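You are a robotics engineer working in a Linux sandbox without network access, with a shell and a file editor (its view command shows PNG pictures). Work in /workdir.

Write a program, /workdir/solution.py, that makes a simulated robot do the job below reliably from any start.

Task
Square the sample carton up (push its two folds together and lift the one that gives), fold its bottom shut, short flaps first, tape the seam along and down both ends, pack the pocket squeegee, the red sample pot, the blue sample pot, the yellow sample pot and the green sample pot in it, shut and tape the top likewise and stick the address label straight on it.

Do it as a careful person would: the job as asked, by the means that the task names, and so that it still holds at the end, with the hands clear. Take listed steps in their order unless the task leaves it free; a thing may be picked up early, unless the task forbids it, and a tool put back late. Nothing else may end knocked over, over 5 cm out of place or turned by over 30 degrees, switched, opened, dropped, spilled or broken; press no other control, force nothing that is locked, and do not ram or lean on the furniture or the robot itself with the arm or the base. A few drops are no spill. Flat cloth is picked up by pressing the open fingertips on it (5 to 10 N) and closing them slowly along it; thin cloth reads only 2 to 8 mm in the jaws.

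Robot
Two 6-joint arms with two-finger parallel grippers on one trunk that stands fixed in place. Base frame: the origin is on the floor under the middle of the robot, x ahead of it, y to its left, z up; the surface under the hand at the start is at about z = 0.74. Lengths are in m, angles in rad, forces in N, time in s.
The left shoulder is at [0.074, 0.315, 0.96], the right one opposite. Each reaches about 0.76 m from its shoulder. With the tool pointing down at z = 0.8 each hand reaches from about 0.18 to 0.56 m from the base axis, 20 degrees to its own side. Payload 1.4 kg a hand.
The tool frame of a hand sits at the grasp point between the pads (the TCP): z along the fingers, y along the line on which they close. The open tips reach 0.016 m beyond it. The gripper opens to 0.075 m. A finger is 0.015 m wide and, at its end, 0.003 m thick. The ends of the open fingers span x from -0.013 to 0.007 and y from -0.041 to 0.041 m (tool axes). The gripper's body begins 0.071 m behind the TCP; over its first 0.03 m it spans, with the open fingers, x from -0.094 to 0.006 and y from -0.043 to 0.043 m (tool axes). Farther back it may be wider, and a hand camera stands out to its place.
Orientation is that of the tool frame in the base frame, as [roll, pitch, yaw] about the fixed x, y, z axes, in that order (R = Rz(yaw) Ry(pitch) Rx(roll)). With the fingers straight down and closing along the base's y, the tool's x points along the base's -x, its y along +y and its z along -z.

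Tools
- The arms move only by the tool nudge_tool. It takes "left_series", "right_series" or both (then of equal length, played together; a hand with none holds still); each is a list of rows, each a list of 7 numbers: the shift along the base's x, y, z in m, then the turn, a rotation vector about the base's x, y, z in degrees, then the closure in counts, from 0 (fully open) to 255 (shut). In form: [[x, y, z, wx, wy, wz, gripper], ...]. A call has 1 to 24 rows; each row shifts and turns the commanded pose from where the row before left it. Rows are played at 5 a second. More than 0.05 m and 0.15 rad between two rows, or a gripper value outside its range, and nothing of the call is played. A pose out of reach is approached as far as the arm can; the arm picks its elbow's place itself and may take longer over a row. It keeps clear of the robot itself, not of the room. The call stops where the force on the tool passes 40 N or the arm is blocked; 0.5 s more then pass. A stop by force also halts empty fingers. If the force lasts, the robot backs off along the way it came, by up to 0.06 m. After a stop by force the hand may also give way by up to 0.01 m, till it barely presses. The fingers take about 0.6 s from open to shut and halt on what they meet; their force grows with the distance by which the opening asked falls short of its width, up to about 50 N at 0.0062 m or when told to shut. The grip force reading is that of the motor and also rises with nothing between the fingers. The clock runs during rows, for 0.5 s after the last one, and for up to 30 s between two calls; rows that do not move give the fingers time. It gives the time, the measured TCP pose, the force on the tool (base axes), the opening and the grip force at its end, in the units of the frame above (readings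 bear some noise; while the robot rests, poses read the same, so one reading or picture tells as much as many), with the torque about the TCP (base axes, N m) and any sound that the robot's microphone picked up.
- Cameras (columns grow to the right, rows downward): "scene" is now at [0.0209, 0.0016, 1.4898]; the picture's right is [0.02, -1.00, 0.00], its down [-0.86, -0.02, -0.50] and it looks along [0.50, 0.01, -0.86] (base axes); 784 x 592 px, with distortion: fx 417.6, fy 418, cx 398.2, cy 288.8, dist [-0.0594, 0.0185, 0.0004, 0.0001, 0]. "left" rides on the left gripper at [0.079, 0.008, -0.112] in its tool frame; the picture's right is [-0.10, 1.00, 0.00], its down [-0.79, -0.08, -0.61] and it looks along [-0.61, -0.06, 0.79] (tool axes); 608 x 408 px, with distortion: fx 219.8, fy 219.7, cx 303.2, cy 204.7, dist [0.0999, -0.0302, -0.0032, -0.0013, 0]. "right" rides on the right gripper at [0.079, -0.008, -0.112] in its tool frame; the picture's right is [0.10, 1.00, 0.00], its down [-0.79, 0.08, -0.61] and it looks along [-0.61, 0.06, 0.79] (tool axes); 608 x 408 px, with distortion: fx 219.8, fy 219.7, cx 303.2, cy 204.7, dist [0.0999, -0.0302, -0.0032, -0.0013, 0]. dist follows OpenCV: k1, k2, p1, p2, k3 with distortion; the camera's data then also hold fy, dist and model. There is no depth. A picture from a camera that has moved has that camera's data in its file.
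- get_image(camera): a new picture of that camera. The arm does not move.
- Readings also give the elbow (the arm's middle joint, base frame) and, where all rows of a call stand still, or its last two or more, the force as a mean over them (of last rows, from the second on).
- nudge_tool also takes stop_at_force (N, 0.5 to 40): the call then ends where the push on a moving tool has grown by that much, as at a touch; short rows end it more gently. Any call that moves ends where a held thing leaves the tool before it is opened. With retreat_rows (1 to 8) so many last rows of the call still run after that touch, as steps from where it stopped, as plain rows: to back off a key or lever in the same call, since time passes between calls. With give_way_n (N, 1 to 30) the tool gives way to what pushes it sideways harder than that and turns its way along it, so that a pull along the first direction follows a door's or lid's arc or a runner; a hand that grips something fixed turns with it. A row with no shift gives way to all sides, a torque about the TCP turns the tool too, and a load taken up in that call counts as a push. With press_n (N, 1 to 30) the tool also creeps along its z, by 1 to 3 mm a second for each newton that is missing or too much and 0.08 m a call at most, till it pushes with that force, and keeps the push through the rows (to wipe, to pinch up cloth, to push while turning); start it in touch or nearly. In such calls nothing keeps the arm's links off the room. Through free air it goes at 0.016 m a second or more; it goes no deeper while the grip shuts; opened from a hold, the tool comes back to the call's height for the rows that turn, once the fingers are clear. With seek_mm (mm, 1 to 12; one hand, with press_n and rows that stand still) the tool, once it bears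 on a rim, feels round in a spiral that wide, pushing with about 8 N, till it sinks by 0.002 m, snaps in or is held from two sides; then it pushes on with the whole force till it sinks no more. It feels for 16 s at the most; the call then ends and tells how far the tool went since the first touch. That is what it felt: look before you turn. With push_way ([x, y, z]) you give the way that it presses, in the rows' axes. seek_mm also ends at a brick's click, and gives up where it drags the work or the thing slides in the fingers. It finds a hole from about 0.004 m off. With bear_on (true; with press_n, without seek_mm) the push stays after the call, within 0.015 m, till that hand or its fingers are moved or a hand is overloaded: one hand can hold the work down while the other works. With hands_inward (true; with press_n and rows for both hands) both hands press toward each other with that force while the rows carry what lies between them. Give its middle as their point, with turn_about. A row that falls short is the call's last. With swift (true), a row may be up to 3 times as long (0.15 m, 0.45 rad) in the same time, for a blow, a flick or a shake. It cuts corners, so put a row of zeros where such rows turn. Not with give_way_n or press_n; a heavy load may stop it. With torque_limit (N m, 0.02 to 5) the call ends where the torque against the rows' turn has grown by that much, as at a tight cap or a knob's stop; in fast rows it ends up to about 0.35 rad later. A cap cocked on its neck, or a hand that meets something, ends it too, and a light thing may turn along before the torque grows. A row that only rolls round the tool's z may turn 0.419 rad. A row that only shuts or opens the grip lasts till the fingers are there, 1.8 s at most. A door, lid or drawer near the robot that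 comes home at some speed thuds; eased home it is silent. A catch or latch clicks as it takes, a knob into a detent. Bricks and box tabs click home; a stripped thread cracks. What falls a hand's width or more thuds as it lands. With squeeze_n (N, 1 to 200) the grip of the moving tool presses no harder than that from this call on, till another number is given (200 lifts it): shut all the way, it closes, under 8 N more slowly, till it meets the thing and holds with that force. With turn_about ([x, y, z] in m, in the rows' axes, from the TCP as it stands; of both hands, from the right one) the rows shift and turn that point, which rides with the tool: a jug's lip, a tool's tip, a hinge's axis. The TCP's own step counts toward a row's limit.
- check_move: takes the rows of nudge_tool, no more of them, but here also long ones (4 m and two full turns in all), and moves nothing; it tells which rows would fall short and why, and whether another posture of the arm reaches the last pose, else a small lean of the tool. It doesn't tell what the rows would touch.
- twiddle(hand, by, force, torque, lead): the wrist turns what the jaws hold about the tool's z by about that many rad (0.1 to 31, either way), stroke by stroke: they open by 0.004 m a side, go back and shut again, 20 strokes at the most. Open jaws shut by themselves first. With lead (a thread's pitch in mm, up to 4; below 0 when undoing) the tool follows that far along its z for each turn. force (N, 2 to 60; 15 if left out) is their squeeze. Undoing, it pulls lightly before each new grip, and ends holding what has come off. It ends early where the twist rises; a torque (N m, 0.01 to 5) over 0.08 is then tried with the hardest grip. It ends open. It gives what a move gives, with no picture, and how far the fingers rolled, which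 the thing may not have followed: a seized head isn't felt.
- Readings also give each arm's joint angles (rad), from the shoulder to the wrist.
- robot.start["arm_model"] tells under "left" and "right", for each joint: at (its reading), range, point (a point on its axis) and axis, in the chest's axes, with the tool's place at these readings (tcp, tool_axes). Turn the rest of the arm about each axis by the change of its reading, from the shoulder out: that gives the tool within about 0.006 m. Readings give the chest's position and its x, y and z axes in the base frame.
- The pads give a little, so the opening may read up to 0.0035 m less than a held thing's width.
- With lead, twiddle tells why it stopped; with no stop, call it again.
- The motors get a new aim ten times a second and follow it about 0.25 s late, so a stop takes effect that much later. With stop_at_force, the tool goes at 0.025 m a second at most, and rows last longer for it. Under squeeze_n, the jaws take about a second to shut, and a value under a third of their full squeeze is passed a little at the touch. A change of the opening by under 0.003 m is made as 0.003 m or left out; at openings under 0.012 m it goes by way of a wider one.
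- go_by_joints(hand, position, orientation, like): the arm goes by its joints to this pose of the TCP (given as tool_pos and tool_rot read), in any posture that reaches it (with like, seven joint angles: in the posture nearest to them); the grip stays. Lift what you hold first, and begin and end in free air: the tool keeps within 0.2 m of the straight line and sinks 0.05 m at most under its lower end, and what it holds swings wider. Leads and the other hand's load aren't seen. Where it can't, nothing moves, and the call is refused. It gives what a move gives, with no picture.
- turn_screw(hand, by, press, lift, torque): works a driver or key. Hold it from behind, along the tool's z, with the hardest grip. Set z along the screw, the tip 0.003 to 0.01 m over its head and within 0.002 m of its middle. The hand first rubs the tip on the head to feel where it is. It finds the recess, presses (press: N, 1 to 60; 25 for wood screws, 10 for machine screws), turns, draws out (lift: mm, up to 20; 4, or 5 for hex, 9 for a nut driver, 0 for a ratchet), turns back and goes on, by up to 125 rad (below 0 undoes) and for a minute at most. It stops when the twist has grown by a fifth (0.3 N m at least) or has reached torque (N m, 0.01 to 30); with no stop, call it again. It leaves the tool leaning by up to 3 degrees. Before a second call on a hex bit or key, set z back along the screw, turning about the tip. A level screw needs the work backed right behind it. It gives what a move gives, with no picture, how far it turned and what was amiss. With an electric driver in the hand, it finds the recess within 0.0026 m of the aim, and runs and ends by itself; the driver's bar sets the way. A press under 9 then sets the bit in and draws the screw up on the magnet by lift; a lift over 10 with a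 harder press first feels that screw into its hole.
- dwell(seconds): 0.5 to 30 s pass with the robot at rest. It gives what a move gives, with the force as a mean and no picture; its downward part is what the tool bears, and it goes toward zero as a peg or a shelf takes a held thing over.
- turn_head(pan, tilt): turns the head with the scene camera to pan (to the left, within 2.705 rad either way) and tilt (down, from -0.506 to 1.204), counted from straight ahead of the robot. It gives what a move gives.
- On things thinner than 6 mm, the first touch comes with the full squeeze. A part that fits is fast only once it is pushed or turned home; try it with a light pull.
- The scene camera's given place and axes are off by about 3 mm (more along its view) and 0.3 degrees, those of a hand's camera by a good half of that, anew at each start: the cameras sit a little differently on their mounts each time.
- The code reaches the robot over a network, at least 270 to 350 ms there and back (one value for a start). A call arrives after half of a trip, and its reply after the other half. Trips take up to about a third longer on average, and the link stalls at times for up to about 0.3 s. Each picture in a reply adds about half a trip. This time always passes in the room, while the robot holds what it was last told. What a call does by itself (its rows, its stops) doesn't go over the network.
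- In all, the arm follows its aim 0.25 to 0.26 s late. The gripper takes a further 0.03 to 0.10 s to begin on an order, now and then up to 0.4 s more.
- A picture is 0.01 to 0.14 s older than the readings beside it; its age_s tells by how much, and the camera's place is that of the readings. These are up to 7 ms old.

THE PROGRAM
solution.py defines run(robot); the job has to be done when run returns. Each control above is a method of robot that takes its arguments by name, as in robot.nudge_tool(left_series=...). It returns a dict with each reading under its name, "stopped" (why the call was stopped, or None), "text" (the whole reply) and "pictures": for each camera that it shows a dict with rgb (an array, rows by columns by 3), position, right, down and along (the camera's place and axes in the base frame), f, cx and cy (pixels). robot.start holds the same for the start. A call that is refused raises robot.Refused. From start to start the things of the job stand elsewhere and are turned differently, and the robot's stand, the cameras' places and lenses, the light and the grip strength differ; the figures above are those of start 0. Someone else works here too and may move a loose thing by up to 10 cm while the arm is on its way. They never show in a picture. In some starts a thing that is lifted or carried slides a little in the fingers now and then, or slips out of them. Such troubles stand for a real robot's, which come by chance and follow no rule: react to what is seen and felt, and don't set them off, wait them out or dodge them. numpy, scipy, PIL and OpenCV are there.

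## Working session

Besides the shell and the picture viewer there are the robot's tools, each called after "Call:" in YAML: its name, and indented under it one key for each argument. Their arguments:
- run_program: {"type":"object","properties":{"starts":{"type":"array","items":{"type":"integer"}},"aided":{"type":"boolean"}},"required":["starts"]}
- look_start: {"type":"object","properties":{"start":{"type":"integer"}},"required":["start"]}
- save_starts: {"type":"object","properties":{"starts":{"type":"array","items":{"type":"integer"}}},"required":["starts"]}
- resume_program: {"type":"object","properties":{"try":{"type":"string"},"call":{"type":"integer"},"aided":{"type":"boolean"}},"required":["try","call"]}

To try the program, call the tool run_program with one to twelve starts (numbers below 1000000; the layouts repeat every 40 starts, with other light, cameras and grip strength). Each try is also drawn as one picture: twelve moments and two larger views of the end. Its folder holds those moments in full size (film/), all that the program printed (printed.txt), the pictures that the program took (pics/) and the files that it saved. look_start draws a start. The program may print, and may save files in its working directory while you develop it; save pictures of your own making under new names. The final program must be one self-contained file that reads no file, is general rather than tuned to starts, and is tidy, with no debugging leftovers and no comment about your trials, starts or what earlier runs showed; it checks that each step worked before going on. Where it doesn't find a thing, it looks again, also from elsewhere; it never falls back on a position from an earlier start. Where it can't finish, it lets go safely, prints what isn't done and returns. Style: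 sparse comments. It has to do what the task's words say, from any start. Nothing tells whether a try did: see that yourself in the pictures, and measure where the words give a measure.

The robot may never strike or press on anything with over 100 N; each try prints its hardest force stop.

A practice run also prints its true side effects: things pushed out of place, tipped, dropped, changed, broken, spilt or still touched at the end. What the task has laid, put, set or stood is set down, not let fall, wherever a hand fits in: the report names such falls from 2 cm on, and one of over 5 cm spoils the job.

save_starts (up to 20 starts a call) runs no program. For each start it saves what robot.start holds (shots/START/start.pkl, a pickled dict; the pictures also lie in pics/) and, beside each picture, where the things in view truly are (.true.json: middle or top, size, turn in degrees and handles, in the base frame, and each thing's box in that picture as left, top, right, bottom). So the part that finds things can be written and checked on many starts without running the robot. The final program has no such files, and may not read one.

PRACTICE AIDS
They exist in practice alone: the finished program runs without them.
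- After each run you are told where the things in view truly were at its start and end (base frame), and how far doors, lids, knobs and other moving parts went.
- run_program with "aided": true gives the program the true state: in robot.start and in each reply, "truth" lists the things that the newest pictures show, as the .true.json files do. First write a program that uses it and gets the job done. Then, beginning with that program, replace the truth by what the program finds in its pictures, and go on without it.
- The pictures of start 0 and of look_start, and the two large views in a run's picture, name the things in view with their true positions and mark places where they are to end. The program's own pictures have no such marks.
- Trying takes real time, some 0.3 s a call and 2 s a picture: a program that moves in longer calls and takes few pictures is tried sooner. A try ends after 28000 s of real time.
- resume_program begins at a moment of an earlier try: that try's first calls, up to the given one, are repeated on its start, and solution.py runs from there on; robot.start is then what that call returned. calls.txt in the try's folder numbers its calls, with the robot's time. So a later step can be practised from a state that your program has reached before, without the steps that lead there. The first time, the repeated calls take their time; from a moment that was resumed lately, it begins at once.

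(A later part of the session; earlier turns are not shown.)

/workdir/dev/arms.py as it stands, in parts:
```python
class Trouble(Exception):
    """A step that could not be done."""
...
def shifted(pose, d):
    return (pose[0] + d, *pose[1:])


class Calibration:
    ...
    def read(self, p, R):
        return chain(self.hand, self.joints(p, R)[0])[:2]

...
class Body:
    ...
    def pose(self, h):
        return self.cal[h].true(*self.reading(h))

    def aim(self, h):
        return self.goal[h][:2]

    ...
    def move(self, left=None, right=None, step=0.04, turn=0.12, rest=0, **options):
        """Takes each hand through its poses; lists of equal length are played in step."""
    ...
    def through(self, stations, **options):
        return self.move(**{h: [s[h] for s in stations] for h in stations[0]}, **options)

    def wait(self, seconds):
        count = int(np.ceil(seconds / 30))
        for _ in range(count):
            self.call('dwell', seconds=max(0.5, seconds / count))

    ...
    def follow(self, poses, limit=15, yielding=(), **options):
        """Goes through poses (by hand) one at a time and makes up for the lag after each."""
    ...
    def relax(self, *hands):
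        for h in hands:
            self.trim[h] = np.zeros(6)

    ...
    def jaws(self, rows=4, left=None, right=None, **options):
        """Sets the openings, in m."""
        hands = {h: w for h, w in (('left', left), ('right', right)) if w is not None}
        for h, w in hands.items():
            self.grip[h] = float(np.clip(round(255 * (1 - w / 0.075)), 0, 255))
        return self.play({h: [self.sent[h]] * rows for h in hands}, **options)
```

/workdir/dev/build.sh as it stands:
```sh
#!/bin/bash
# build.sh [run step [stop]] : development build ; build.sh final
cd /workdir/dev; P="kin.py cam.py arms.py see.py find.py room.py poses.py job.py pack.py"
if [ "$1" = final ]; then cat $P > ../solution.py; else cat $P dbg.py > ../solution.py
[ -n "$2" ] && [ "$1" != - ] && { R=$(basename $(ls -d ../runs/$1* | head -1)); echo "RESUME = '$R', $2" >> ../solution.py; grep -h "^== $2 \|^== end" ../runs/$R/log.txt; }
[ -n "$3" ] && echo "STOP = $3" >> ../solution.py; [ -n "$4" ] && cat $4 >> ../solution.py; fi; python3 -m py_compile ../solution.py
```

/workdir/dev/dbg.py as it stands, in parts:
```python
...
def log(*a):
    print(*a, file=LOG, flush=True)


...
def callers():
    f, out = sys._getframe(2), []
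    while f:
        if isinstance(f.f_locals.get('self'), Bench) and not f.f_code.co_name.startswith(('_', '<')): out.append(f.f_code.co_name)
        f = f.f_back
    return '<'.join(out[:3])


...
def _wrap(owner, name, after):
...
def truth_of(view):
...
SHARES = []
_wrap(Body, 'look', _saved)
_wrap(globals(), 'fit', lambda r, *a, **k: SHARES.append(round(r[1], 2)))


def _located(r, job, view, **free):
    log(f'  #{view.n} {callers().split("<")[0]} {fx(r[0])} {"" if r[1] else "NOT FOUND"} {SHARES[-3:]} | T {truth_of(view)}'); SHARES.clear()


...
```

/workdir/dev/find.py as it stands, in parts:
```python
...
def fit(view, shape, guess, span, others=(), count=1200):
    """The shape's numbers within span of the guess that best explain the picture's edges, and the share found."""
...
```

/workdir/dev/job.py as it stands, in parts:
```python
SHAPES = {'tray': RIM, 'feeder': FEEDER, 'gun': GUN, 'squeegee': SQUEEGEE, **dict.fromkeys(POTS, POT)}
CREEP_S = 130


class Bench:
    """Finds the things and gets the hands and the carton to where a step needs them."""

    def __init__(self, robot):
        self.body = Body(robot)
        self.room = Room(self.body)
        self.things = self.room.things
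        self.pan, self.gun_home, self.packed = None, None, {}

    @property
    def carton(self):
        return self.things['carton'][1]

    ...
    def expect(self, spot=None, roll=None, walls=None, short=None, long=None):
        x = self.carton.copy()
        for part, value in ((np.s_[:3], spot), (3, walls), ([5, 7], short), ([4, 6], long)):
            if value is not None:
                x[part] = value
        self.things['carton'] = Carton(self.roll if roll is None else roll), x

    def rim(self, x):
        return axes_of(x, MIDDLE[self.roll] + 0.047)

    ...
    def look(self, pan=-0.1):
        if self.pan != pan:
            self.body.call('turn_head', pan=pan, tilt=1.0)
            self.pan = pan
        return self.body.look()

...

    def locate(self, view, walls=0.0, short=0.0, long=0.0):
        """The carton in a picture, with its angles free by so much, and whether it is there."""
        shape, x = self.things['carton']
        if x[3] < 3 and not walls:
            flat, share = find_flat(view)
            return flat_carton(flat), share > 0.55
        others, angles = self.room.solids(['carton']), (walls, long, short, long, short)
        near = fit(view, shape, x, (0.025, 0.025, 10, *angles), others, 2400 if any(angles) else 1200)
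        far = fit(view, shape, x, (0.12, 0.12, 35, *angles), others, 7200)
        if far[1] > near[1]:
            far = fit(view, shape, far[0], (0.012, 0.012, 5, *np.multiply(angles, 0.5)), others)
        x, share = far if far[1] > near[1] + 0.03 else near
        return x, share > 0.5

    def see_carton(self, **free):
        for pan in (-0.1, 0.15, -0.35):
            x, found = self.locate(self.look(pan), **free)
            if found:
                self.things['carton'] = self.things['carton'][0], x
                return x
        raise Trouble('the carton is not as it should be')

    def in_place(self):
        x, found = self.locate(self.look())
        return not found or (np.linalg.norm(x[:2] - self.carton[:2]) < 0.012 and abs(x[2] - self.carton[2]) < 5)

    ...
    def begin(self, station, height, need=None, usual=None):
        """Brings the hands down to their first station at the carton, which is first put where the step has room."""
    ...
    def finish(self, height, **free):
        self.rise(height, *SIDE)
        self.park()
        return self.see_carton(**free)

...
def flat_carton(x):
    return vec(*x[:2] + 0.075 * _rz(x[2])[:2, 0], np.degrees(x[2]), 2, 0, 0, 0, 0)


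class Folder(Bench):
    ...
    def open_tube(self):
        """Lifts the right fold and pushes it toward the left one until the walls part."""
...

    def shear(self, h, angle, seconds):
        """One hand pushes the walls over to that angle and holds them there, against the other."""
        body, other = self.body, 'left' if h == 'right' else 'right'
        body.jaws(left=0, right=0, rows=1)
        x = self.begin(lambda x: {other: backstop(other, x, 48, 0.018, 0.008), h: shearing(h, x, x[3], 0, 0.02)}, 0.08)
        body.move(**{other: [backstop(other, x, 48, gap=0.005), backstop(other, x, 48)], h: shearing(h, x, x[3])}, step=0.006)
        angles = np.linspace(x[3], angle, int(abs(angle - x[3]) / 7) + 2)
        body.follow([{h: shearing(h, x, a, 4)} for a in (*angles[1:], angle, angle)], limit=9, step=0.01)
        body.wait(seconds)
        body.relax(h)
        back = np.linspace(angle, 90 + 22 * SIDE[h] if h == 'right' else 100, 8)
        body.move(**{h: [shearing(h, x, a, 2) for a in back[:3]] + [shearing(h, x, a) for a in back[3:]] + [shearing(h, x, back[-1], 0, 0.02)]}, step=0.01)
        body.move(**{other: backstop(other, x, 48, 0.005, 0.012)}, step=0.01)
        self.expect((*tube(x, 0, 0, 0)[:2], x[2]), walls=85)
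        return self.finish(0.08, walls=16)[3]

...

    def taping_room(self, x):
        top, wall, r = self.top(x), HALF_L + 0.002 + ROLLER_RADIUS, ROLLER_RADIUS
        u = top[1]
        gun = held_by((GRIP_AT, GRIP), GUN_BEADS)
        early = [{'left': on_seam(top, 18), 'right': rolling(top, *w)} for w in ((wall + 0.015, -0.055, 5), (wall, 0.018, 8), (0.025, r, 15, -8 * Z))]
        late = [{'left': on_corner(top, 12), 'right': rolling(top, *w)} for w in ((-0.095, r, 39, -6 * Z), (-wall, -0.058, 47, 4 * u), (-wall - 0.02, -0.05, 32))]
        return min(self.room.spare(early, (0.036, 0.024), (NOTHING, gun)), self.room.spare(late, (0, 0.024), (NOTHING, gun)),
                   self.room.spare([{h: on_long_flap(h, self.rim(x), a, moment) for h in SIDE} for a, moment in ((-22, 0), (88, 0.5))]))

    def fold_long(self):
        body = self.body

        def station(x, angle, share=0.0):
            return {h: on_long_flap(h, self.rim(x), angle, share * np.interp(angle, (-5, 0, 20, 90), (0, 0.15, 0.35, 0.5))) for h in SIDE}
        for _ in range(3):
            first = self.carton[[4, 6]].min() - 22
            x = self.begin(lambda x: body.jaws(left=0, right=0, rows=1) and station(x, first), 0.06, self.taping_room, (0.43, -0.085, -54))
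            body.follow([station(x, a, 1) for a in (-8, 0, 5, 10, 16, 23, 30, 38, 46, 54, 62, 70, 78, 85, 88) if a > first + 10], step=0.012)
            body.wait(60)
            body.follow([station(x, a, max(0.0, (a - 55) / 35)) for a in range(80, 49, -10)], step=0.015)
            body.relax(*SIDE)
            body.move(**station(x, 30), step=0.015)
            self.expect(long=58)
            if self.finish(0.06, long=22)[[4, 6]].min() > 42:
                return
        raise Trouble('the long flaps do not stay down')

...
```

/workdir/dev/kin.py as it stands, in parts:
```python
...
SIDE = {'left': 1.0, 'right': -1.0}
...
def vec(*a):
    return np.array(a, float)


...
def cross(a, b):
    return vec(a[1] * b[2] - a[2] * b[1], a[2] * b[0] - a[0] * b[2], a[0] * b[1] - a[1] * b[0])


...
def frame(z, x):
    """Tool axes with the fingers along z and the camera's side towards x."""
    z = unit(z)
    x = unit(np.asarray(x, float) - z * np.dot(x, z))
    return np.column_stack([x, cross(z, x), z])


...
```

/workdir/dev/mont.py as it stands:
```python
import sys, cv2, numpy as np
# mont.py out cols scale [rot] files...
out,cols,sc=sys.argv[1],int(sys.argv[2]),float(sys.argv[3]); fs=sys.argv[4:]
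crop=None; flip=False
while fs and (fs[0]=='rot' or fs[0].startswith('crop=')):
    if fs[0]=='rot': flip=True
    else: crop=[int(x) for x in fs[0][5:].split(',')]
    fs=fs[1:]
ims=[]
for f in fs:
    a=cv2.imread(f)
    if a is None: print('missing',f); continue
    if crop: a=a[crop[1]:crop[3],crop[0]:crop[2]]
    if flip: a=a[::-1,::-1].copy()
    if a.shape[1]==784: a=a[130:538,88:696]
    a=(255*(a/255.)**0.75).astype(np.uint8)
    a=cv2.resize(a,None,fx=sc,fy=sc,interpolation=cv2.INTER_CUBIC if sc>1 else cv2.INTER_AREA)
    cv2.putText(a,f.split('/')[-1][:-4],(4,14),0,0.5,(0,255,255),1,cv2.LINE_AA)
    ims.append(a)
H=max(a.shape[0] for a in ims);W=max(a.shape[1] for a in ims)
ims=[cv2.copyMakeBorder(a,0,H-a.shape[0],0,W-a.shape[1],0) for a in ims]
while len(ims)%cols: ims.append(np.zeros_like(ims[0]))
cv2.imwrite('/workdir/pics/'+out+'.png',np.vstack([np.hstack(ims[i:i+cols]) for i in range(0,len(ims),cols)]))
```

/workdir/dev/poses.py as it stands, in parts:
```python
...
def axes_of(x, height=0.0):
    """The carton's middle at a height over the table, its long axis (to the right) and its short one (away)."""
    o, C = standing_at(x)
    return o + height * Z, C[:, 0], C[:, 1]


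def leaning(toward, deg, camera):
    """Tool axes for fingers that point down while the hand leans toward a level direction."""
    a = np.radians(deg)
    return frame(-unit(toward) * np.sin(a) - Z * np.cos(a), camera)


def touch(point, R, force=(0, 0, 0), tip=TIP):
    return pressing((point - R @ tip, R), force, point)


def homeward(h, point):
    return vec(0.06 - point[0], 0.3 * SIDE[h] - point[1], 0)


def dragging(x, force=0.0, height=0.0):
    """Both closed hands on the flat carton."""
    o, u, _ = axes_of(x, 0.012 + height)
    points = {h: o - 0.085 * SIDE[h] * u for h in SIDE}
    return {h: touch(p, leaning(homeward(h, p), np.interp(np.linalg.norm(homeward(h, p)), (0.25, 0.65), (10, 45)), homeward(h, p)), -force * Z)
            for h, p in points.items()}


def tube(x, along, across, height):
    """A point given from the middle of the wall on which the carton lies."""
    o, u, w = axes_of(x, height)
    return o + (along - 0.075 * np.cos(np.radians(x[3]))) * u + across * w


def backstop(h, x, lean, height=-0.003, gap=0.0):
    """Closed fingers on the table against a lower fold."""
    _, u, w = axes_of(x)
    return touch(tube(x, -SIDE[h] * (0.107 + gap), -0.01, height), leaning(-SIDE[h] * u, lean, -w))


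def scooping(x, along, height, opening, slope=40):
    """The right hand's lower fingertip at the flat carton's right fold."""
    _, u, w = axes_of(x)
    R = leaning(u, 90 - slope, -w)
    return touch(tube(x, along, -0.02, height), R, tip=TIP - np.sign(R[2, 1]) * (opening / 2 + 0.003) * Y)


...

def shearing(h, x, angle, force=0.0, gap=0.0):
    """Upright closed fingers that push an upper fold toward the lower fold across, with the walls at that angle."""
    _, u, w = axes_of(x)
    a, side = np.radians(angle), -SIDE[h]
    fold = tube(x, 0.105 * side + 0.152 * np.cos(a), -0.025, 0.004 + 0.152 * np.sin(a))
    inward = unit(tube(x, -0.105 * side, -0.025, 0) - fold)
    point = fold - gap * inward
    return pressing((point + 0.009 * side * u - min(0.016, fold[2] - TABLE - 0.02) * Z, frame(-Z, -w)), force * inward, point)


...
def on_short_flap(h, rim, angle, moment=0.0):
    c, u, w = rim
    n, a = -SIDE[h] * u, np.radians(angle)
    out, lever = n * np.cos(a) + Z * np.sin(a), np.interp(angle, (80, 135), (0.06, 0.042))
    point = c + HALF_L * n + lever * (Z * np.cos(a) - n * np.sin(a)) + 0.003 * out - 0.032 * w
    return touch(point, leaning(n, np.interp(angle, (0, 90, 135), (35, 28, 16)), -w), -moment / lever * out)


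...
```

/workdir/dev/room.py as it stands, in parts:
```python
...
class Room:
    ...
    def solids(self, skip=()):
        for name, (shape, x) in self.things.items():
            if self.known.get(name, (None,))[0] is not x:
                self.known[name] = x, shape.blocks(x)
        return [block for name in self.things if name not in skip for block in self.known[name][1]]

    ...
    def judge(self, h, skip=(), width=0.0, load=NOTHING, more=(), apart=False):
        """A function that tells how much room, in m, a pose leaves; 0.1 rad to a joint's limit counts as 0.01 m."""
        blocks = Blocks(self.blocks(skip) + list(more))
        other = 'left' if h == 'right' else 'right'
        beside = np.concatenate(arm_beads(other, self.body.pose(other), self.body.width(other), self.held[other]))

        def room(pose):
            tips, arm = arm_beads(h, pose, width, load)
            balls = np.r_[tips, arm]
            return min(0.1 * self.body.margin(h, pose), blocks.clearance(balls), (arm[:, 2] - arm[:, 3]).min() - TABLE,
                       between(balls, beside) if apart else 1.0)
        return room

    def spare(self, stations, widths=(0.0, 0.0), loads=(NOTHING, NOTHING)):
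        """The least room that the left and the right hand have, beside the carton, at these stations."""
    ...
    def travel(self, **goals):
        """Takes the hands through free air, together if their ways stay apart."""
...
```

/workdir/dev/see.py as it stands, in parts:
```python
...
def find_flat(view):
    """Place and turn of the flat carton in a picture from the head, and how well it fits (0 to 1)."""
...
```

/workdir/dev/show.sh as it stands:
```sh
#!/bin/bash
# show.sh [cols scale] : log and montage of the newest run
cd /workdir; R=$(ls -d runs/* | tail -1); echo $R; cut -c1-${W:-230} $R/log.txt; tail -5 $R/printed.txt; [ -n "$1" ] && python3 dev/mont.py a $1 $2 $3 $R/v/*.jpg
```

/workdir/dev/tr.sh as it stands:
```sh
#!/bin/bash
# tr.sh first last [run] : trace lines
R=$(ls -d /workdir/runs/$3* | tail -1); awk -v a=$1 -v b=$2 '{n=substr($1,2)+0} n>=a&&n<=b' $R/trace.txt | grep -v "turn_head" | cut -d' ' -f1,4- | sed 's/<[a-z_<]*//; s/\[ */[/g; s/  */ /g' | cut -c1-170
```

```bash
cd /workdir/dev
python3 - <<'E'
import re
p='poses.py'; s=open(p).read()
old=s[s.index("def dragging"):s.index("def tube")]
new='''def dragging(x, force=0.0, height=0.0):
    """Both closed hands on the flat carton, leaning sideways, where the fingertips grip best."""
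    o, u, _ = axes_of(x, 0.012 + height)
    points = {h: o - 0.1 * SIDE[h] * u for h in SIDE}
    return {h: touch(p, leaning(homeward(h, p), np.interp(np.linalg.norm(homeward(h, p)), (0.25, 0.65), (15, 48)), SIDE[h] * cross(homeward(h, p), Z)), -force * Z)
            for h, p in points.items()}


'''
s=s.replace(old,new)
s=s.replace("touch(tube(x, along, -0.02, height), R, tip","touch(tube(x, along, -0.032, height), R, tip")
s=s.replace("tube(x, -SIDE[h] * (0.107 + gap), -0.01, height)","tube(x, -SIDE[h] * (0.107 + gap), -0.015, height)")
s=s.replace('''def shearing(h, x, angle, force=0.0, gap=0.0):''','''def shearing(h, x, angle, force=0.0, gap=0.0, weight=0.0):''')
s=s.replace('''frame(-Z, -w)), force * inward, point)
''','''frame(-Z, -w)), force * inward - weight * Z, point)


def on_tube(x, angle, force=0.0, height=0.0):
    """The closed left hand on the upper wall of the tube, which leans by that angle."""
    _, u, w = axes_of(x)
    a = np.radians(angle)
    return touch(tube(x, 0.04 + 0.152 * np.cos(a), -0.01, 0.006 + 0.152 * np.sin(a) + height), leaning(-u, 35, -w), -force * Z)
''')
open(p,'w').write(s)

p='job.py'; s=open(p).read()
s=s.replace("CREEP_S = 130\n","")
old=s[s.index("    def shear(self"):s.index("    def taping_room")]
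new='''    def shear(self, h, angle):
        """One hand pushes the walls over to that angle, against the other."""
        body, other = self.body, OTHER[h]
        body.jaws(left=0, right=0, rows=1)
        x = self.begin(lambda x: {other: backstop(other, x, 48, 0.018, 0.008), h: shearing(h, x, x[3], 0, 0.02)}, 0.08)
        body.move(**{other: [backstop(other, x, 48, gap=0.005), backstop(other, x, 48)], h: shearing(h, x, x[3])}, step=0.006)
        angles = np.linspace(x[3], angle, int(abs(angle - x[3]) / 7) + 2)
        body.follow([{h: shearing(h, x, a, 4)} for a in (*angles[1:], angle, angle)], limit=9, step=0.01)
        return x

    def overfold(self, seconds):
        """Bends the creases as far as they go, as they spring back a long way."""
        body = self.body
        x = self.shear('right', 118)
        body.relax('right')
        body.move(right=shearing('right', x, 118, 5, 0, 3.5), step=0.01)
        body.move(left=[backstop('left', x, 48, 0.004, 0.03), backstop('left', x, 48, 0.04, 0.09)], step=0.01)
        u = axes_of(x)[1]
        x = x + np.r_[u[:2] * (u @ (body.pose('right')[0] - body.aim('right')[0])), np.zeros(6)]
        self.expect((*tube(x, 0.075 * np.cos(np.radians(118)), 0, 0)[:2], x[2]), walls=118)
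        self.room.travel(left=on_tube(x, 118, 0, 0.035))
        body.follow([{'left': on_tube(x, 118, force, height)} for force, height in ((0, 0.012), (4, 0), (8, 0))], limit=5, yielding=['left'], step=0.01)
        body.move(right=[body.pose('right'), shifted(body.pose('right'), 0.04 * u + 0.04 * Z), shifted(body.pose('right'), 0.11 * u + 0.06 * Z)], step=0.015)
        body.follow([{'left': on_tube(x, a, force)} for a, force in ((124, 9), (130, 10), (135, 11), (135, 12))], limit=5, yielding=['left'], step=0.01)
        self.look()
        body.wait(seconds)
        body.relax('left')
        body.move(left=[on_tube(x, a, force) for a, force in ((130, 6), (120, 4), (110, 3), (100, 1))] + [on_tube(x, 95, 0, 0.02)], step=0.01)
        self.expect((*tube(x, 0, 0, 0)[:2], x[2]), walls=88)
        return self.finish(0.05, walls=16)[3]

    def ease_back(self, angle):
        body = self.body
        x = self.shear('left', angle)
        body.relax('left')
        body.move(left=[shearing('left', x, 92), shearing('left', x, 98, 0, 0.015)], step=0.008)
        body.move(right=backstop('right', x, 48, 0.005, 0.012), step=0.01)
        self.expect(walls=90)
        return self.finish(0.08, walls=10)[3]

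    def square_up(self):
        for _ in range(3):
            self.open_tube()
            if self.carton[3] > 5:
                break
            self.expect(walls=2)
        else:
            raise Trouble('the carton does not open')
        angle, seconds, back = self.carton[3], 22, 90
        for _ in range(7):
            if angle < 90:
                angle, seconds, back = self.overfold(seconds), 30, 90
            else:
                back -= 2 + 1.5 * (angle - 90)
                angle = self.ease_back(back)
            if abs(angle - 90) < 1.6:
                return
        raise Trouble('the carton does not stay square')

    def fold_short(self):
        body, deepest = self.body, {'left': 135, 'right': 118 if self.packed else 135}

        def station(x, share, first=-25, pushing=1.0):
            angles = {h: first + share * (deepest[h] - first) for h in SIDE}
            return {h: on_short_flap(h, self.rim(x), a, pushing * np.interp(a, (-5, 0, 30, 140), (0, 0.08, 0.2, 0.42))) for h, a in angles.items()}
        for _ in range(3):
            first = self.carton[[5, 7]].min() - 25
            body.jaws(left=0, right=0, rows=1)
            x = self.begin(lambda x: station(x, 0, first, 0), 0.06, lambda x: self.room.spare([station(x, share) for share in (0, 0.4, 1)]), (0.41, -0.06, -88))
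            body.through([station(x, share, first) for share in np.linspace(0.07, 1, 14)], step=0.012)
            self.look()
            body.wait(30)
            body.through([station(x, share, 55, max(0.0, 1.6 * share - 0.6)) for share in np.linspace(1, 0, 8)], step=0.015)
            self.expect(short=85)
            if self.finish(0.06, short=25)[[5, 7]].min() > (60 if self.packed else 84):
                return
        raise Trouble('the short flaps do not stay down')

'''
s=s.replace(old,new).replace("body.wait(60)","body.wait(30)")
open(p,'w').write(s)
E
grep -n "^SIDE\|^PARK" *.py; sed -i "s/^SIDE = .*/&\nOTHER = {'left': 'right', 'right': 'left'}/" kin.py; sed -i "s/        other = 'left' if h == 'right' else 'right'/        other = OTHER[h]/" room.py; ./build.sh 048 1 3
```

```text
kin.py:10:SIDE = {'left': 1.0, 'right': -1.0}
see.py:4:PARK = {h: (vec(0.27, 0.52 * SIDE[h], 0.99), rot(Z, 35 * SIDE[h]) @ rot(Y, -25) @ DOWN) for h in SIDE}
== 1 square the carton call 40 t=88 real 75
```

Call:
resume_program:
  try: "048_start16"
  call: 40
  aided: true

```text
start 16: the program ran to its end; ended at 833 s after 307 calls; force stops 0; side effects: none; picture: runs/049_start16/film.png
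truly, at the start (base frame, m): sample carton middle [0.407, -0.03, 0.742], turned -85.0 degrees; pocket squeegee middle [0.456, 0.258, 0.755], turned 105.0 degrees; sample carton inside top [0.363, -0.034, 0.818], turned -85.0 degrees; red sample pot middle [0.387, 0.2, 0.765], turned 90.0 degrees; blue sample pot middle [0.37, 0.285, 0.765], turned 99.0 degrees; yellow sample pot middle [0.304, 0.183, 0.765], turned 108.0 degrees; green sample pot middle [0.287, 0.268, 0.765], turned 117.0 degrees; address label middle [0.483, -0.394, 0.815], turned -91.0 degrees; sample carton front bottom flap middle [0.319, -0.038, 0.742], turned to 0.0 degrees (shut 90.0, open 0.0); sample carton left bottom flap middle [0.32, -0.007, 0.748], turned to 0.0 degrees (shut 90.0, open 0.0); sample carton back bottom flap middle [0.331, -0.187, 0.751], turned to 0.0 degrees (shut 90.0, open 0.0); goods tray middle [0.379, 0.243, 0.746], turned 102.0 degrees; sample carton left wall middle [0.405, 0.0, 0.748], turned to 2.0 degrees (shut 90.0, open 0.0); sample carton back wall middle [0.419, -0.18, 0.751], turned to 178.0 degrees (shut 90.0, open 0.0); sample carton left top flap middle [0.49, 0.006, 0.748], turned to 0.0 degrees (shut 90.0, open 0.0); sample carton front top flap middle [0.496, -0.023, 0.742], turned to 0.0 degrees (shut 90.0, open 0.0)
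truly, at the end (base frame, m): sample carton middle [0.421, -0.038, 0.742], turned -100.0 degrees; pocket squeegee middle [0.456, 0.258, 0.755], turned 105.0 degrees; sample carton inside top [0.377, -0.03, 0.818], turned -100.0 degrees; red sample pot middle [0.387, 0.2, 0.765], turned 90.0 degrees; blue sample pot middle [0.37, 0.285, 0.765], turned 99.0 degrees; yellow sample pot middle [0.304, 0.183, 0.765], turned 108.0 degrees; green sample pot middle [0.287, 0.268, 0.765], turned 117.0 degrees; address label middle [0.483, -0.394, 0.815], turned -91.0 degrees; red tape gun middle [0.407, -0.555, 0.769], turned 7.0 degrees; label feeder middle [0.509, -0.394, 0.777], turned -91.0 degrees; goods tray middle [0.379, 0.243, 0.746], turned 102.0 degrees; sample carton right bottom flap middle [0.305, -0.199, 0.754], turned to -0.0 degrees (shut 90.0, open 0.0); sample carton right wall middle [0.389, -0.215, 0.754], turned to 9.2 degrees (shut 90.0, open 0.0); sample carton back bottom flap middle [0.307, -0.168, 0.77], turned to 0.0 degrees (shut 90.0, open 0.0); sample carton back wall middle [0.394, -0.184, 0.77], turned to 170.8 degrees (shut 90.0, open 0.0); sample carton right top flap middle [0.472, -0.23, 0.754], turned to -0.0 degrees (shut 90.0, open 0.0)
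truly, parts that move: sample carton front bottom flap turns from 90 (shut) to 0 (open) degrees: 0 at the start, 0 to 0 on the way, 0 at the end; sample carton left bottom flap turns from 90 (shut) to 0 (open) degrees: 0 at the start, 0 to 0 on the way, 0 at the end; sample carton back bottom flap turns from 90 (shut) to 0 (open) degrees: 0 at the start, 0 to 0 on the way, 0 at the end; sample carton left wall turns from 90 (shut) to 0 (open) degrees: 2 at the start, 2 to 33.7 on the way, 9.2 at the end; sample carton back wall turns from 90 (shut) to 0 (open) degrees: 178 at the start, 146.3 to 178 on the way, 170.8 at the end; sample carton left top flap turns from 90 (shut) to 0 (open) degrees: 0 at the start, 0 to 0 on the way, 0 at the end; sample carton front top flap turns from 90 (shut) to 0 (open) degrees: 0 at the start, 0 to 0 on the way, 0 at the end; sample carton back top flap turns from 90 (shut) to 0 (open) degrees: 0 at the start, 0 to 0 on the way, 0 at the end
```

```bash
cd /workdir/dev; ./show.sh | head -22; ./tr.sh 48 56;  ./tr.sh 76 112
```

```text
runs/049_start16
== 1 square the carton call 40 t=88 real 57
  #45 in_place [413 -104 -85.5 2.0 0 0 0 0] NOT FOUND [] | T [ 413 -105  746] -85.4 bw=178 lw=2
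  #59 see_carton [409 -125 -98.0 2.0 0 0 0 0]  [] | T [ 410 -126  746] -97.6 bw=178
  #63 in_place [409 -124 -97.8 2.0 0 0 0 0] NOT FOUND [] | T [ 410 -126  746] -97.6 bw=178 lw=2
  #75 see_carton [404 -126 -100.2 2.0 0 0 0 0]  [] | T [ 404 -126  746] -100.4 bw=178
  arranged [404 -126 -100.2] need 9 stand 15
  #78 in_place [404 -126 -100.2 2.0 0 0 0 0]  [] | T [ 404 -126  746] -100.4 bw=178 lw=2
  #93 see_carton [406 -116 -100.8 8.0 0 0 0 0]  [0.8, 0.79] | T [ 406 -116  756] -100.9 bw=171
  #96 in_place [406 -115 -100.7 8.0 0 0 0 0]  [0.79, 0.79] | T [ 406 -116  756] -100.9 bw=171 lw=9
  #135 see_carton [428 -56 -100.6 78.9 0 0 0 0] NOT FOUND [0.5, 0.5, 0.5] | T [ 408 -110  756] -100.5 bw=171
  #137 see_carton [429 -55 -100.5 80.2 0 0 0 0]  [0.56, 0.52] | T [ 408 -110  756] -100.5 bw=171
  #141 in_place [430 -49 -98.6 80.2 0 0 0 0]  [0.51, 0.52, 0.52] | T [ 408 -110  756] -100.5 bw=171 lw=9
  #170 see_carton [428 -56 -100.6 78.8 0 0 0 0]  [0.5, 0.5] | T [ 408 -110  756] -100.5 bw=171
  #173 in_place [428 -56 -100.5 78.8 0 0 0 0]  [0.53, 0.54, 0.54] | T [ 408 -110  756] -100.5 bw=171 lw=9
  #201 see_carton [428 -56 -100.4 79.0 0 0 0 0] NOT FOUND [0.5, 0.46] | T [ 408 -110  756] -100.5 bw=171
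  #203 see_carton [429 -54 -100.3 80.6 0 0 0 0]  [0.53, 0.43] | T [ 408 -110  756] -100.5 bw=171
  #207 in_place [431 -51 -97.8 80.6 0 0 0 0] NOT FOUND [0.5, 0.5, 0.5] | T [ 408 -110  756] -100.5 bw=171 lw=9
  #236 see_carton [428 -57 -100.2 79.3 0 0 0 0]  [0.56, 0.51] | T [ 408 -111  756] -100.5 bw=171
  #239 in_place [429 -54 -100.1 79.3 0 0 0 0]  [0.52, 0.55, 0.52] | T [ 408 -111  756] -100.5 bw=171 lw=9
  #268 see_carton [404 -185 -100.3 89.9 0 0 0 0]  [0.51, 0.53, 0.55] | T [ 408 -111  756] -100.5 bw=171
== 2 turn it bottom up call 268 t=640 real 471
#48 descend t=106 | l [399 3 780] lag [-1 0 -1] 0d F [0 0 1] w0 | r [415 -208 780] lag [0 0 -1] 0d F [-1 -1 0] w0 
#49 slide t=108 | l [393 9 764] lag [-7 6 -1] 2d F [-1 1 6] w0 | r [407 -209 766] lag [-7 -1 0] 2d F [-1 -1 8] w0 
#50 slide t=109 | l [399 4 763] lag [-5 10 -2] 3d F [-2 3 5] w0 | r [398 -215 767] lag [6 3 1] 2d F [1 1 -1] w0 
#51 slide t=111 | l [410 -11 763] lag [3 6 -3] 1d F [-3 7 6] w0 | r [371 -225 767] lag [3 2 0] 1d F [4 1 1] w0 
#52 slide t=112 | l [410 -14 763] lag [2 4 -2] 1d F [0 2 4] w0 | r [368 -226 767] lag [-1 0 0] 0d F [0 0 1] w0 
#53 slide t=113 | l [409 -14 763] lag [2 4 -2] 1d F [-1 6 7] w0 | r [368 -227 767] lag [-1 0 0] 0d F [1 2 2] w0 
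#54 slide t=114 | l [409 -14 763] lag [2 3 -2] 1d F [0 3 5] w0 | r [368 -227 767] lag [-1 0 0] 0d F [2 2 2] w0 
#55 slide t=116 | l [411 -14 765] lag [2 0 2] 0d F [-1 0 1] w0 | r [368 -226 768] lag [1 1 1] 0d F [1 1 1] w0 
#56 rise t=117 | l [409 -14 831] lag [-1 0 -2] 0d F [1 -1 -2] w0 | r [365 -228 835] lag [-3 -1 -2] 0d F [3 2 -2] w0 
#76 begin t=162 
#77 begin t=166 | l [421 72 851] lag [0 0 -1] 0d F [-6 3 1] w0 | r [336 -320 862] lag [2 -3 0] 1d F [-1 0 0] w30 
#79 descend t=169 | l [423 71 773] lag [2 -2 1] 0d F [0 0 2] w0 | r [335 -318 783] lag [1 -2 1] 0d F [0 -1 2] w30 
#80 descend t=170 | l [421 72 770] lag [-1 0 -1] 0d F [1 0 0] w0 | r [333 -317 782] lag [-1 0 0] 0d F [0 0 1] w30 
#81 descend t=171 | l [420 72 771] lag [-1 -1 -1] 0d F [1 0 0] w0 | r [333 -317 782] lag [-1 0 0] 0d F [-1 0 0] w30 
#82 open_tube t=174 | l [419 67 754] lag [-1 3 3] 0d F [-1 1 2] w0 | r [340 -292 765] lag [0 -9 5] 2d F [2 -5 0] w30 
#83 open_tube t=176 | l [419 67 754] lag [-1 3 3] 0d F [-1 1 1] w0 | r [340 -282 789] lag [-1 -4 -5] 1d F [2 -2 -2] w30 
#84 open_tube t=180 | l [419 67 754] lag [-1 3 3] 0d F [-1 1 2] w0 | r [352 -206 857] lag [-2 -2 -2] 1d F [0 0 -3] w74 
#85 open_tube t=182 | l [419 68 754] lag [-1 3 3] 0d F [-1 0 2] w0 | r [356 -199 852] lag [-1 -8 -2] 2d F [-1 -7 0] w75 
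#86 open_tube t=184 | l [419 68 754] lag [-1 4 3] 0d F [-1 2 3] w0 | r [356 -199 844] lag [-2 -18 -6] 4d F [-2 -11 3] w75 
#87 open_tube t=185 | l [420 70 754] lag [0 6 3] 0d F [-1 3 3] w0 | r [360 -199 839] lag [0 -27 -8] 6d F [-3 -15 4] w75 
#88 open_tube t=187 | l [421 74 754] lag [1 9 3] 1d F [0 4 4] w0 | r [361 -182 836] lag [-1 -19 -7] 5d F [-2 -7 4] w75 
#89 open_tube t=190 | l [421 73 754] lag [1 9 3] 1d F [1 4 2] w0 | r [341 -280 836] lag [-2 1 -1] 1d F [2 0 -2] w74 
#90 open_tube t=192 | l [420 75 755] lag [-1 2 -4] 0d F [2 0 -1] w0 | r [341 -280 836] lag [-2 1 -1] 1d F [-1 0 -1] w74 
#91 rise t=193 | l [419 72 834] lag [-2 -1 -5] 0d F [6 -1 -2] w0 | r [343 -280 915] lag [0 1 -1] 1d F [0 1 0] w74 
#92 park t=197 
#94 shear t=200 
#95 begin t=203 | l [428 84 849] lag [1 -1 1] 0d F [-7 1 0] w0 | r [345 -319 844] lag [2 -1 2] 1d F [-1 0 1] w0 
#97 descend t=207 | l [426 83 769] lag [-1 -2 0] 0d F [2 0 0] w0 | r [345 -318 767] lag [3 -1 6] 1d F [-1 0 1] w0 
#98 descend t=208 | l [426 85 769] lag [0 -1 0] 0d F [-2 0 1] w0 | r [344 -318 763] lag [1 -1 2] 0d F [0 -1 4] w0 
#99 descend t=209 | l [426 85 769] lag [0 -1 0] 0d F [-2 0 0] w0 | r [343 -318 763] lag [1 -1 2] 0d F [-2 1 7] w0 
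#100 shear t=211 | l [426 82 751] lag [1 5 3] 1d F [2 2 2] w0 | r [340 -300 756] lag [-6 -3 -4] 1d F [-1 0 0] w0 
#101 shear t=212 | l [426 82 751] lag [1 5 3] 1d F [1 1 1] w0 | r [345 -286 761] lag [-2 8 -7] 2d F [3 -1 -4] w0 
#102 shear t=213 | l [426 82 751] lag [1 4 3] 1d F [0 2 1] w0 | r [350 -284 782] lag [2 4 -3] 2d F [0 -1 0] w0 
#103 shear t=215 | l [426 82 751] lag [1 4 3] 1d F [1 2 1] w0 | r [350 -278 799] lag [0 3 -2] 0d F [2 -1 0] w0 
#104 shear t=216 | l [426 82 751] lag [1 4 3] 1d F [0 1 2] w0 | r [352 -271 817] lag [0 1 0] 0d F [1 -1 -1] w0 
#105 shear t=217 | l [426 82 751] lag [1 4 3] 1d F [1 1 2] w0 | r [355 -261 830] lag [2 -1 -1] 0d F [0 -1 -2] w0 
#106 shear t=218 | l [426 82 751] lag [1 4 3] 1d F [1 1 2] w0 | r [356 -249 844] lag [0 -2 1] 0d F [-1 -1 -1] w0 
#107 shear t=220 | l [426 82 751] lag [1 4 3] 1d F [1 1 2] w0 | r [359 -232 853] lag [1 1 -1] 1d F [1 0 -2] w0 
#108 shear t=221 | l [426 82 751] lag [1 4 3] 1d F [1 1 1] w0 | r [363 -218 866] lag [2 -1 2] 1d F [-3 -1 -2] w0 
#109 shear t=222 | l [426 82 751] lag [1 4 3] 1d F [1 1 1] w0 | r [367 -201 870] lag [2 0 -1] 1d F [-1 -1 0] w0 
#110 shear t=223 | l [426 82 751] lag [1 4 3] 1d F [1 0 1] w0 | r [368 -185 874] lag [0 -1 -2] 0d F [-5 -3 -1] w0 
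#111 shear t=225 | l [426 82 751] lag [1 4 3] 1d F [1 0 2] w0 | r [371 -167 879] lag [0 -1 0] 0d F [-3 -1 -1] w0 
#112 shear t=226 | l [426 82 751] lag [1 4 3] 1d F [0 1 2] w0 | r [376 -150 880] lag [2 -1 0] 0d F [-3 -2 1] w0 
```

```bash
cd /workdir/dev; python3 - <<'E'
p='job.py'; s=open(p).read()
old=s[s.index("    def shear(self"):s.index("    def overfold")]
new='''    def shear(self, h, angle):
        """One hand pushes the walls over to that angle, against the other."""
        body, other = self.body, OTHER[h]
        body.jaws(left=0, right=0, rows=1)
        x = self.begin(lambda x: {other: backstop(other, x, 48, 0.018, 0.008), h: shearing(h, x, x[3], 0, 0.02)}, 0.08)
        body.move(**{other: [backstop(other, x, 48, 0.004, -0.002), backstop(other, x, 48, gap=-0.002)], h: shearing(h, x, x[3])}, step=0.006)
        if x[3] < 30:
            body.move(**{h: shearing(h, x, x[3], 5)}, step=0.008)
            body.move(**{h: [shearing(h, x, a, np.interp(a, (10, 35), (6, 4))) for a in np.linspace(x[3] + 3, 35, 6)]}, step=0.008)
        first = max(x[3], 35)
        angles = np.linspace(first, angle, int(abs(angle - first) / 8) + 2)
        body.follow([{h: shearing(h, x, a, 4)} for a in (*angles[1:], angle, angle)], limit=9, step=0.01)
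        return x

'''
s=s.replace(old,new)
old=s[s.index("    def locate(self"):s.index("    def in_place")]
new='''    def locate(self, view, walls=0.0, short=0.0, long=0.0):
        """The carton in a picture, with its angles free by so much, and how well it fits."""
        shape, x = self.things['carton']
        if x[3] < 3 and not walls:
            flat, share = find_flat(view)
            return flat_carton(flat), share + 0.1
        others, angles = self.room.solids(['carton']), vec(walls, long, short, long, short)
        near = fit(view, shape, x, (0.025, 0.025, 10, *angles), others, 2400 if any(angles) else 1200)
        far = fit(view, shape, x, (0.12, 0.12, 35, *angles), others, 7200)
        if max(near[1], far[1]) < SEEN and any(angles):
            guesses = [np.r_[x[:3], np.where(angles > 0, a, x[3:])] for a in (10, 35, 60, 85)]
            far = max((fit(view, shape, y, (0.1, 0.1, 20, *angles), others, 4800) for y in guesses), key=lambda seen: seen[1])
        if far[1] > near[1]:
            far = fit(view, shape, far[0], (0.012, 0.012, 5, *angles / 2), others)
        return far if far[1] > near[1] + 0.03 else near

    def see_carton(self, **free):
        for pan in (-0.1, 0.15, -0.35):
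            x, share = self.locate(self.look(pan), **free)
            if share > SEEN:
                self.things['carton'] = self.things['carton'][0], x
                return x
        raise Trouble('the carton is not as it should be')

'''
s=s.replace(old,new)
s=s.replace("""        x, found = self.locate(self.look())
        return not found or""","""        x, share = self.locate(self.look())
        return share < SEEN or""")
s=s.replace("\n\n\nclass Bench","\nSEEN = 0.63\n\n\nclass Bench",1)
open(p,'w').write(s)
p='dbg.py'; s=open(p).read()
s=s.replace('''{"" if r[1] else "NOT FOUND"} {SHARES[-3:]} |''','''{r[1]:.2f} {"" if r[1] > SEEN else "NOT FOUND"} |''')
s=s.replace('''def _located(r, job, view, **free):
''','''def _located(r, job, view, **free):
    if callers().startswith('in_place') and r[1] > SEEN and abs((r[0] - job.carton)[:2]).max() < .003: return
''')
s=s.replace("_wrap(Body, 'look', _saved)","_wrap(Body, 'look', _saved)\n_wrap(Bench, 'look', lambda v, job, *a: callers().split('<')[0] not in ('in_place', 'see_carton', 'views', 'calibrate', 'take_stock') and log(f'  #{v.n} look', truth_of(v)))")
open(p,'w').write(s)
E
head -8 job.py; ./build.sh 049 1 3
```

```text
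SHAPES = {'tray': RIM, 'feeder': FEEDER, 'gun': GUN, 'squeegee': SQUEEGEE, **dict.fromkeys(POTS, POT)}
SEEN = 0.63


class Bench:
    """Finds the things and gets the hands and the carton to where a step needs them."""
== 1 square the carton call 40 t=88 real 57
== end call 347 t=832 real 618
```

Call:
resume_program:
  try: "049_start16"
  call: 40
  aided: true

```text
start 16: the program ran to its end; ended at 247 s after 84 calls; force stops 0; side effects: parcel right is still touched; picture: runs/050_start16/film.png
truly, at the start (base frame, m): sample carton middle [0.407, -0.03, 0.742], turned -85.0 degrees; pocket squeegee middle [0.456, 0.258, 0.755], turned 105.0 degrees; sample carton inside top [0.363, -0.034, 0.818], turned -85.0 degrees; red sample pot middle [0.387, 0.2, 0.765], turned 90.0 degrees; blue sample pot middle [0.37, 0.285, 0.765], turned 99.0 degrees; yellow sample pot middle [0.304, 0.183, 0.765], turned 108.0 degrees; green sample pot middle [0.287, 0.268, 0.765], turned 117.0 degrees; address label middle [0.483, -0.394, 0.815], turned -91.0 degrees; sample carton front bottom flap middle [0.319, -0.038, 0.742], turned to 0.0 degrees (shut 90.0, open 0.0); sample carton left bottom flap middle [0.32, -0.007, 0.748], turned to 0.0 degrees (shut 90.0, open 0.0); sample carton back bottom flap middle [0.331, -0.187, 0.751], turned to 0.0 degrees (shut 90.0, open 0.0); goods tray middle [0.379, 0.243, 0.746], turned 102.0 degrees; sample carton left wall middle [0.405, 0.0, 0.748], turned to 2.0 degrees (shut 90.0, open 0.0); sample carton back wall middle [0.419, -0.18, 0.751], turned to 178.0 degrees (shut 90.0, open 0.0); sample carton left top flap middle [0.49, 0.006, 0.748], turned to 0.0 degrees (shut 90.0, open 0.0);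 sample carton front top flap middle [0.496, -0.023, 0.742], turned to 0.0 degrees (shut 90.0, open 0.0)
truly, at the end (base frame, m): sample carton middle [0.431, 0.0, 0.742], turned -100.0 degrees; pocket squeegee middle [0.456, 0.258, 0.755], turned 105.0 degrees; red sample pot middle [0.387, 0.2, 0.765], turned 90.0 degrees; blue sample pot middle [0.37, 0.285, 0.765], turned 99.0 degrees; yellow sample pot middle [0.304, 0.183, 0.765], turned 108.0 degrees; green sample pot middle [0.287, 0.268, 0.765], turned 117.0 degrees; address label middle [0.483, -0.394, 0.815], turned -91.0 degrees; sample carton right wall middle [0.416, -0.086, 0.817], turned to 105.0 degrees (shut 90.0, open 0.0); sample carton back wall middle [0.438, 0.038, 0.89], turned to 75.0 degrees (shut 90.0, open 0.0); sample carton right bottom flap middle [0.332, -0.071, 0.816], turned to -0.0 degrees (shut 90.0, open 0.0); sample carton back bottom flap middle [0.351, 0.054, 0.89], turned to 0.0 degrees (shut 90.0, open 0.0); sample carton right top flap middle [0.499, -0.101, 0.816], turned to -0.0 degrees (shut 90.0, open 0.0); sample carton back top flap middle [0.525, 0.023, 0.89], turned to 0.0 degrees (shut 90.0, open 0.0); sample carton front bottom flap middle [0.344, 0.016, 0.742], turned to 0.2 degrees (shut 90.0, open 0.0); sample carton left bottom flap middle [0.37, 0.14, 0.816], turned to -0.0 degrees (shut 90.0, open 0.0); sample carton left top flap middle [0.537, 0.109, 0.816], turned to 1.3 degrees (shut 90.0, open 0.0)
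truly, parts that move: sample carton front bottom flap turns from 90 (shut) to 0 (open) degrees: 0 at the start, 0 to 0.2 on the way, 0.2 at the end; sample carton left bottom flap turns from 90 (shut) to 0 (open) degrees: 0 at the start, 0 to 0 on the way, -0 at the end; sample carton back bottom flap turns from 90 (shut) to 0 (open) degrees: 0 at the start, 0 to 0 on the way, 0 at the end; sample carton left wall turns from 90 (shut) to 0 (open) degrees: 2 at the start, 2 to 127 on the way, 105 at the end; sample carton back wall turns from 90 (shut) to 0 (open) degrees: 178 at the start, 53 to 178 on the way, 75 at the end; sample carton left top flap turns from 90 (shut) to 0 (open) degrees: 0 at the start, 0 to 1.9 on the way, 1.3 at the end; sample carton front top flap turns from 90 (shut) to 0 (open) degrees: 0 at the start, 0 to 0.2 on the way, 0.2 at the end; sample carton right wall turns from 90 (shut) to 0 (open) degrees: 2 at the start, 2 to 127 on the way, 105 at the end
```

```bash
cd /workdir/dev; ./show.sh | head -42
```

```text
runs/050_start16
== 1 square the carton call 40 t=88 real 0
  #45 in_place [413 -104 -85.5 2.0 0 0 0 0] 0.63 NOT FOUND | T [ 414 -105  746] -85.4 bw=178 lw=2 rw=2
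  #59 see_carton [408 -126 -99.0 2.0 0 0 0 0] 1.10  | T bw=178 rw=2
  #76 see_carton [405 -126 -99.9 2.0 0 0 0 0] 1.10  | T bw=178 rw=2
  arranged [405 -126 -99.9] need 7 stand 15
  #94 see_carton [409 -116 -99.9 9.4 0 0 0 0] 0.79  | T [ 409 -116  758] -100.2 bw=169 rw=11
  #119 nudge_tool ['left hand out of reach, approached as far as the arm can: row 12 (row 12: the arm would meet the other arm; short by 0.007 m and 0.017 rad)']
  #121 nudge_tool ['left hand out of reach, approached as far as the arm can: row 1 (row 1: the arm would meet the other arm; short by 0.008 m and 0.017 rad)']
  #123 nudge_tool ['left hand out of reach, approached as far as the arm can: row 1 (row 1: the arm would meet the other arm; short by 0.008 m and 0.017 rad)']
Traceback (most recent call last):
  File "solution.py", line 2227, in run
    step()
    ~~~~^^
  File "solution.py", line 1592, in square_up
    angle, seconds, back = self.overfold(seconds), 30, 90
                           ~~~~~~~~~~~~~^^^^^^^^^
  File "solution.py", line 1561, in overfold
    self.room.travel(left=on_tube(x, 118, 0, 0.035))
    ~~~~~~~~~~~~~~~~^^^^^^^^^^^^^^^^^^^^^^^^^^^^^^^^
  File "solution.py", line 1032, in travel
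    self.arrive({h: way for h, (way, _) in ways.items()})
    ~~~~~~~~~~~^^^^^^^^^^^^^^^^^^^^^^^^^^^^^^^^^^^^^^^^^^
  File "solution.py", line 1041, in arrive
    raise Trouble('an arm is blocked')
<run_path>.Trouble: an arm is blocked
```

```bash
cd /workdir/dev; ./tr.sh 101 124; grep -n "" ../runs/050*/calls.txt | tail -3 | cut -c1-200
```

```text
#101 shear t=212 | l [425 78 750] lag [1 3 3] 0d F [-6 1 4] w0 | r [349 -308 756] lag [-3 -9 -4] 2d F [2 -3 3] w0 
#102 shear t=214 | l [425 78 751] lag [1 3 3] 0d F [-1 1 2] w0 | r [351 -292 755] lag [-1 7 -5] 1d F [-1 -2 2] w0 
#103 shear t=217 | l [425 78 751] lag [1 3 3] 0d F [-2 1 3] w0 | r [351 -275 803] lag [-5 -1 -12] 1d F [-3 -5 -1] w0 
#104 shear t=218 | l [425 78 751] lag [1 3 3] 0d F [0 1 2] w0 | r [354 -264 821] lag [-4 -2 -10] 1d F [-3 -5 -2] w0 
#105 shear t=220 | l [425 78 751] lag [1 3 3] 0d F [-2 1 2] w0 | r [360 -248 840] lag [-1 0 -5] 1d F [-2 -4 0] w0 
#106 shear t=221 | l [425 78 751] lag [1 3 3] 0d F [-1 1 2] w0 | r [365 -231 857] lag [1 1 1] 0d F [-1 -4 0] w0 
#107 shear t=222 | l [425 78 751] lag [1 3 3] 0d F [-2 1 1] w0 | r [369 -213 867] lag [2 1 1] 1d F [-5 -4 0] w0 
#108 shear t=224 | l [425 78 751] lag [1 3 3] 0d F [-2 0 1] w0 | r [370 -194 873] lag [0 2 0] 1d F [-5 -4 1] w0 
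#109 shear t=225 | l [425 78 751] lag [1 3 3] 0d F [-1 1 1] w0 | r [372 -175 879] lag [-1 1 1] 1d F [-4 -4 0] w0 
#110 shear t=226 | l [425 78 751] lag [1 3 3] 0d F [-3 0 1] w0 | r [377 -156 881] lag [1 1 1] 0d F [-4 -3 0] w0 
#111 shear t=227 | l [425 78 751] lag [1 3 3] 0d F [-2 2 1] w0 | r [381 -136 878] lag [1 1 -1] 0d F [-5 -3 1] w0 
#112 shear t=229 | l [425 78 751] lag [1 3 3] 0d F [-1 2 2] w0 | r [383 -118 876] lag [-1 0 0] 0d F [-7 -5 -1] w0 
#113 shear t=230 | l [425 78 751] lag [1 3 3] 0d F [-1 0 2] w0 | r [386 -99 870] lag [-1 0 0] 0d F [2 0 2] w0 
#114 shear t=231 | l [427 80 751] lag [2 6 3] 1d F [-2 3 2] w0 | r [387 -91 866] lag [-3 -10 4] 1d F [-5 -6 4] w0 
#115 shear t=233 | l [427 81 751] lag [3 6 3] 1d F [-1 2 2] w0 | r [387 -87 862] lag [-3 -6 0] 2d F [6 0 4] w0 
#116 shear t=234 | l [427 81 751] lag [3 6 3] 1d F [-1 4 1] w0 | r [386 -86 860] lag [-4 -5 -2] 2d F [-4 -6 2] w0 
#117 overfold t=235 | l [427 81 751] lag [3 6 3] 1d F [-2 3 1] w0 | r [386 -86 857] lag [-4 -5 -6] 2d F [-8 -7 4] w0 
#118 overfold t=238 | l [436 166 788] lag [-4 1 -3] 1d F [0 0 -1] w0 | r [394 -79 856] lag [4 2 -7] 1d F [-2 -2 2] w0 
#119 overfold t=242 | l [416 8 933] lag [0 7 4] 1d F [3 -1 0] w0 | r [395 -78 855] lag [5 3 -7] 1d F [-3 -3 1] w0 
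#120 overfold t=243 | l [417 8 933] lag [0 0 0] 0d F [-5 2 0] w0 | r [395 -78 855] lag [5 3 -7] 1d F [-3 -2 0] w0 
#121 overfold t=244 | l [417 8 933] lag [0 6 5] 1d F [-1 0 0] w0 | r [395 -78 855] lag [5 3 -7] 1d F [-2 -3 1] w0 
#122 overfold t=245 | l [417 8 933] lag [0 0 0] 0d F [-1 0 0] w0 | r [395 -78 855] lag [5 3 -7] 1d F [-2 -2 2] w0 
#123 overfold t=246 | l [417 8 933] lag [0 6 5] 1d F [-1 0 0] w0 | r [395 -78 855] lag [5 3 -7] 1d F [-3 -2 1] w0 
#124 overfold t=247 | l [417 8 933] lag [0 0 0] 0d F [0 0 1] w0 | r [395 -78 855] lag [5 3 -7] 1d F [-2 -3 2] w0 
122:122 244.7 s go_by_joints
123:123 245.8 s nudge_tool
124:124 246.9 s go_by_joints
```

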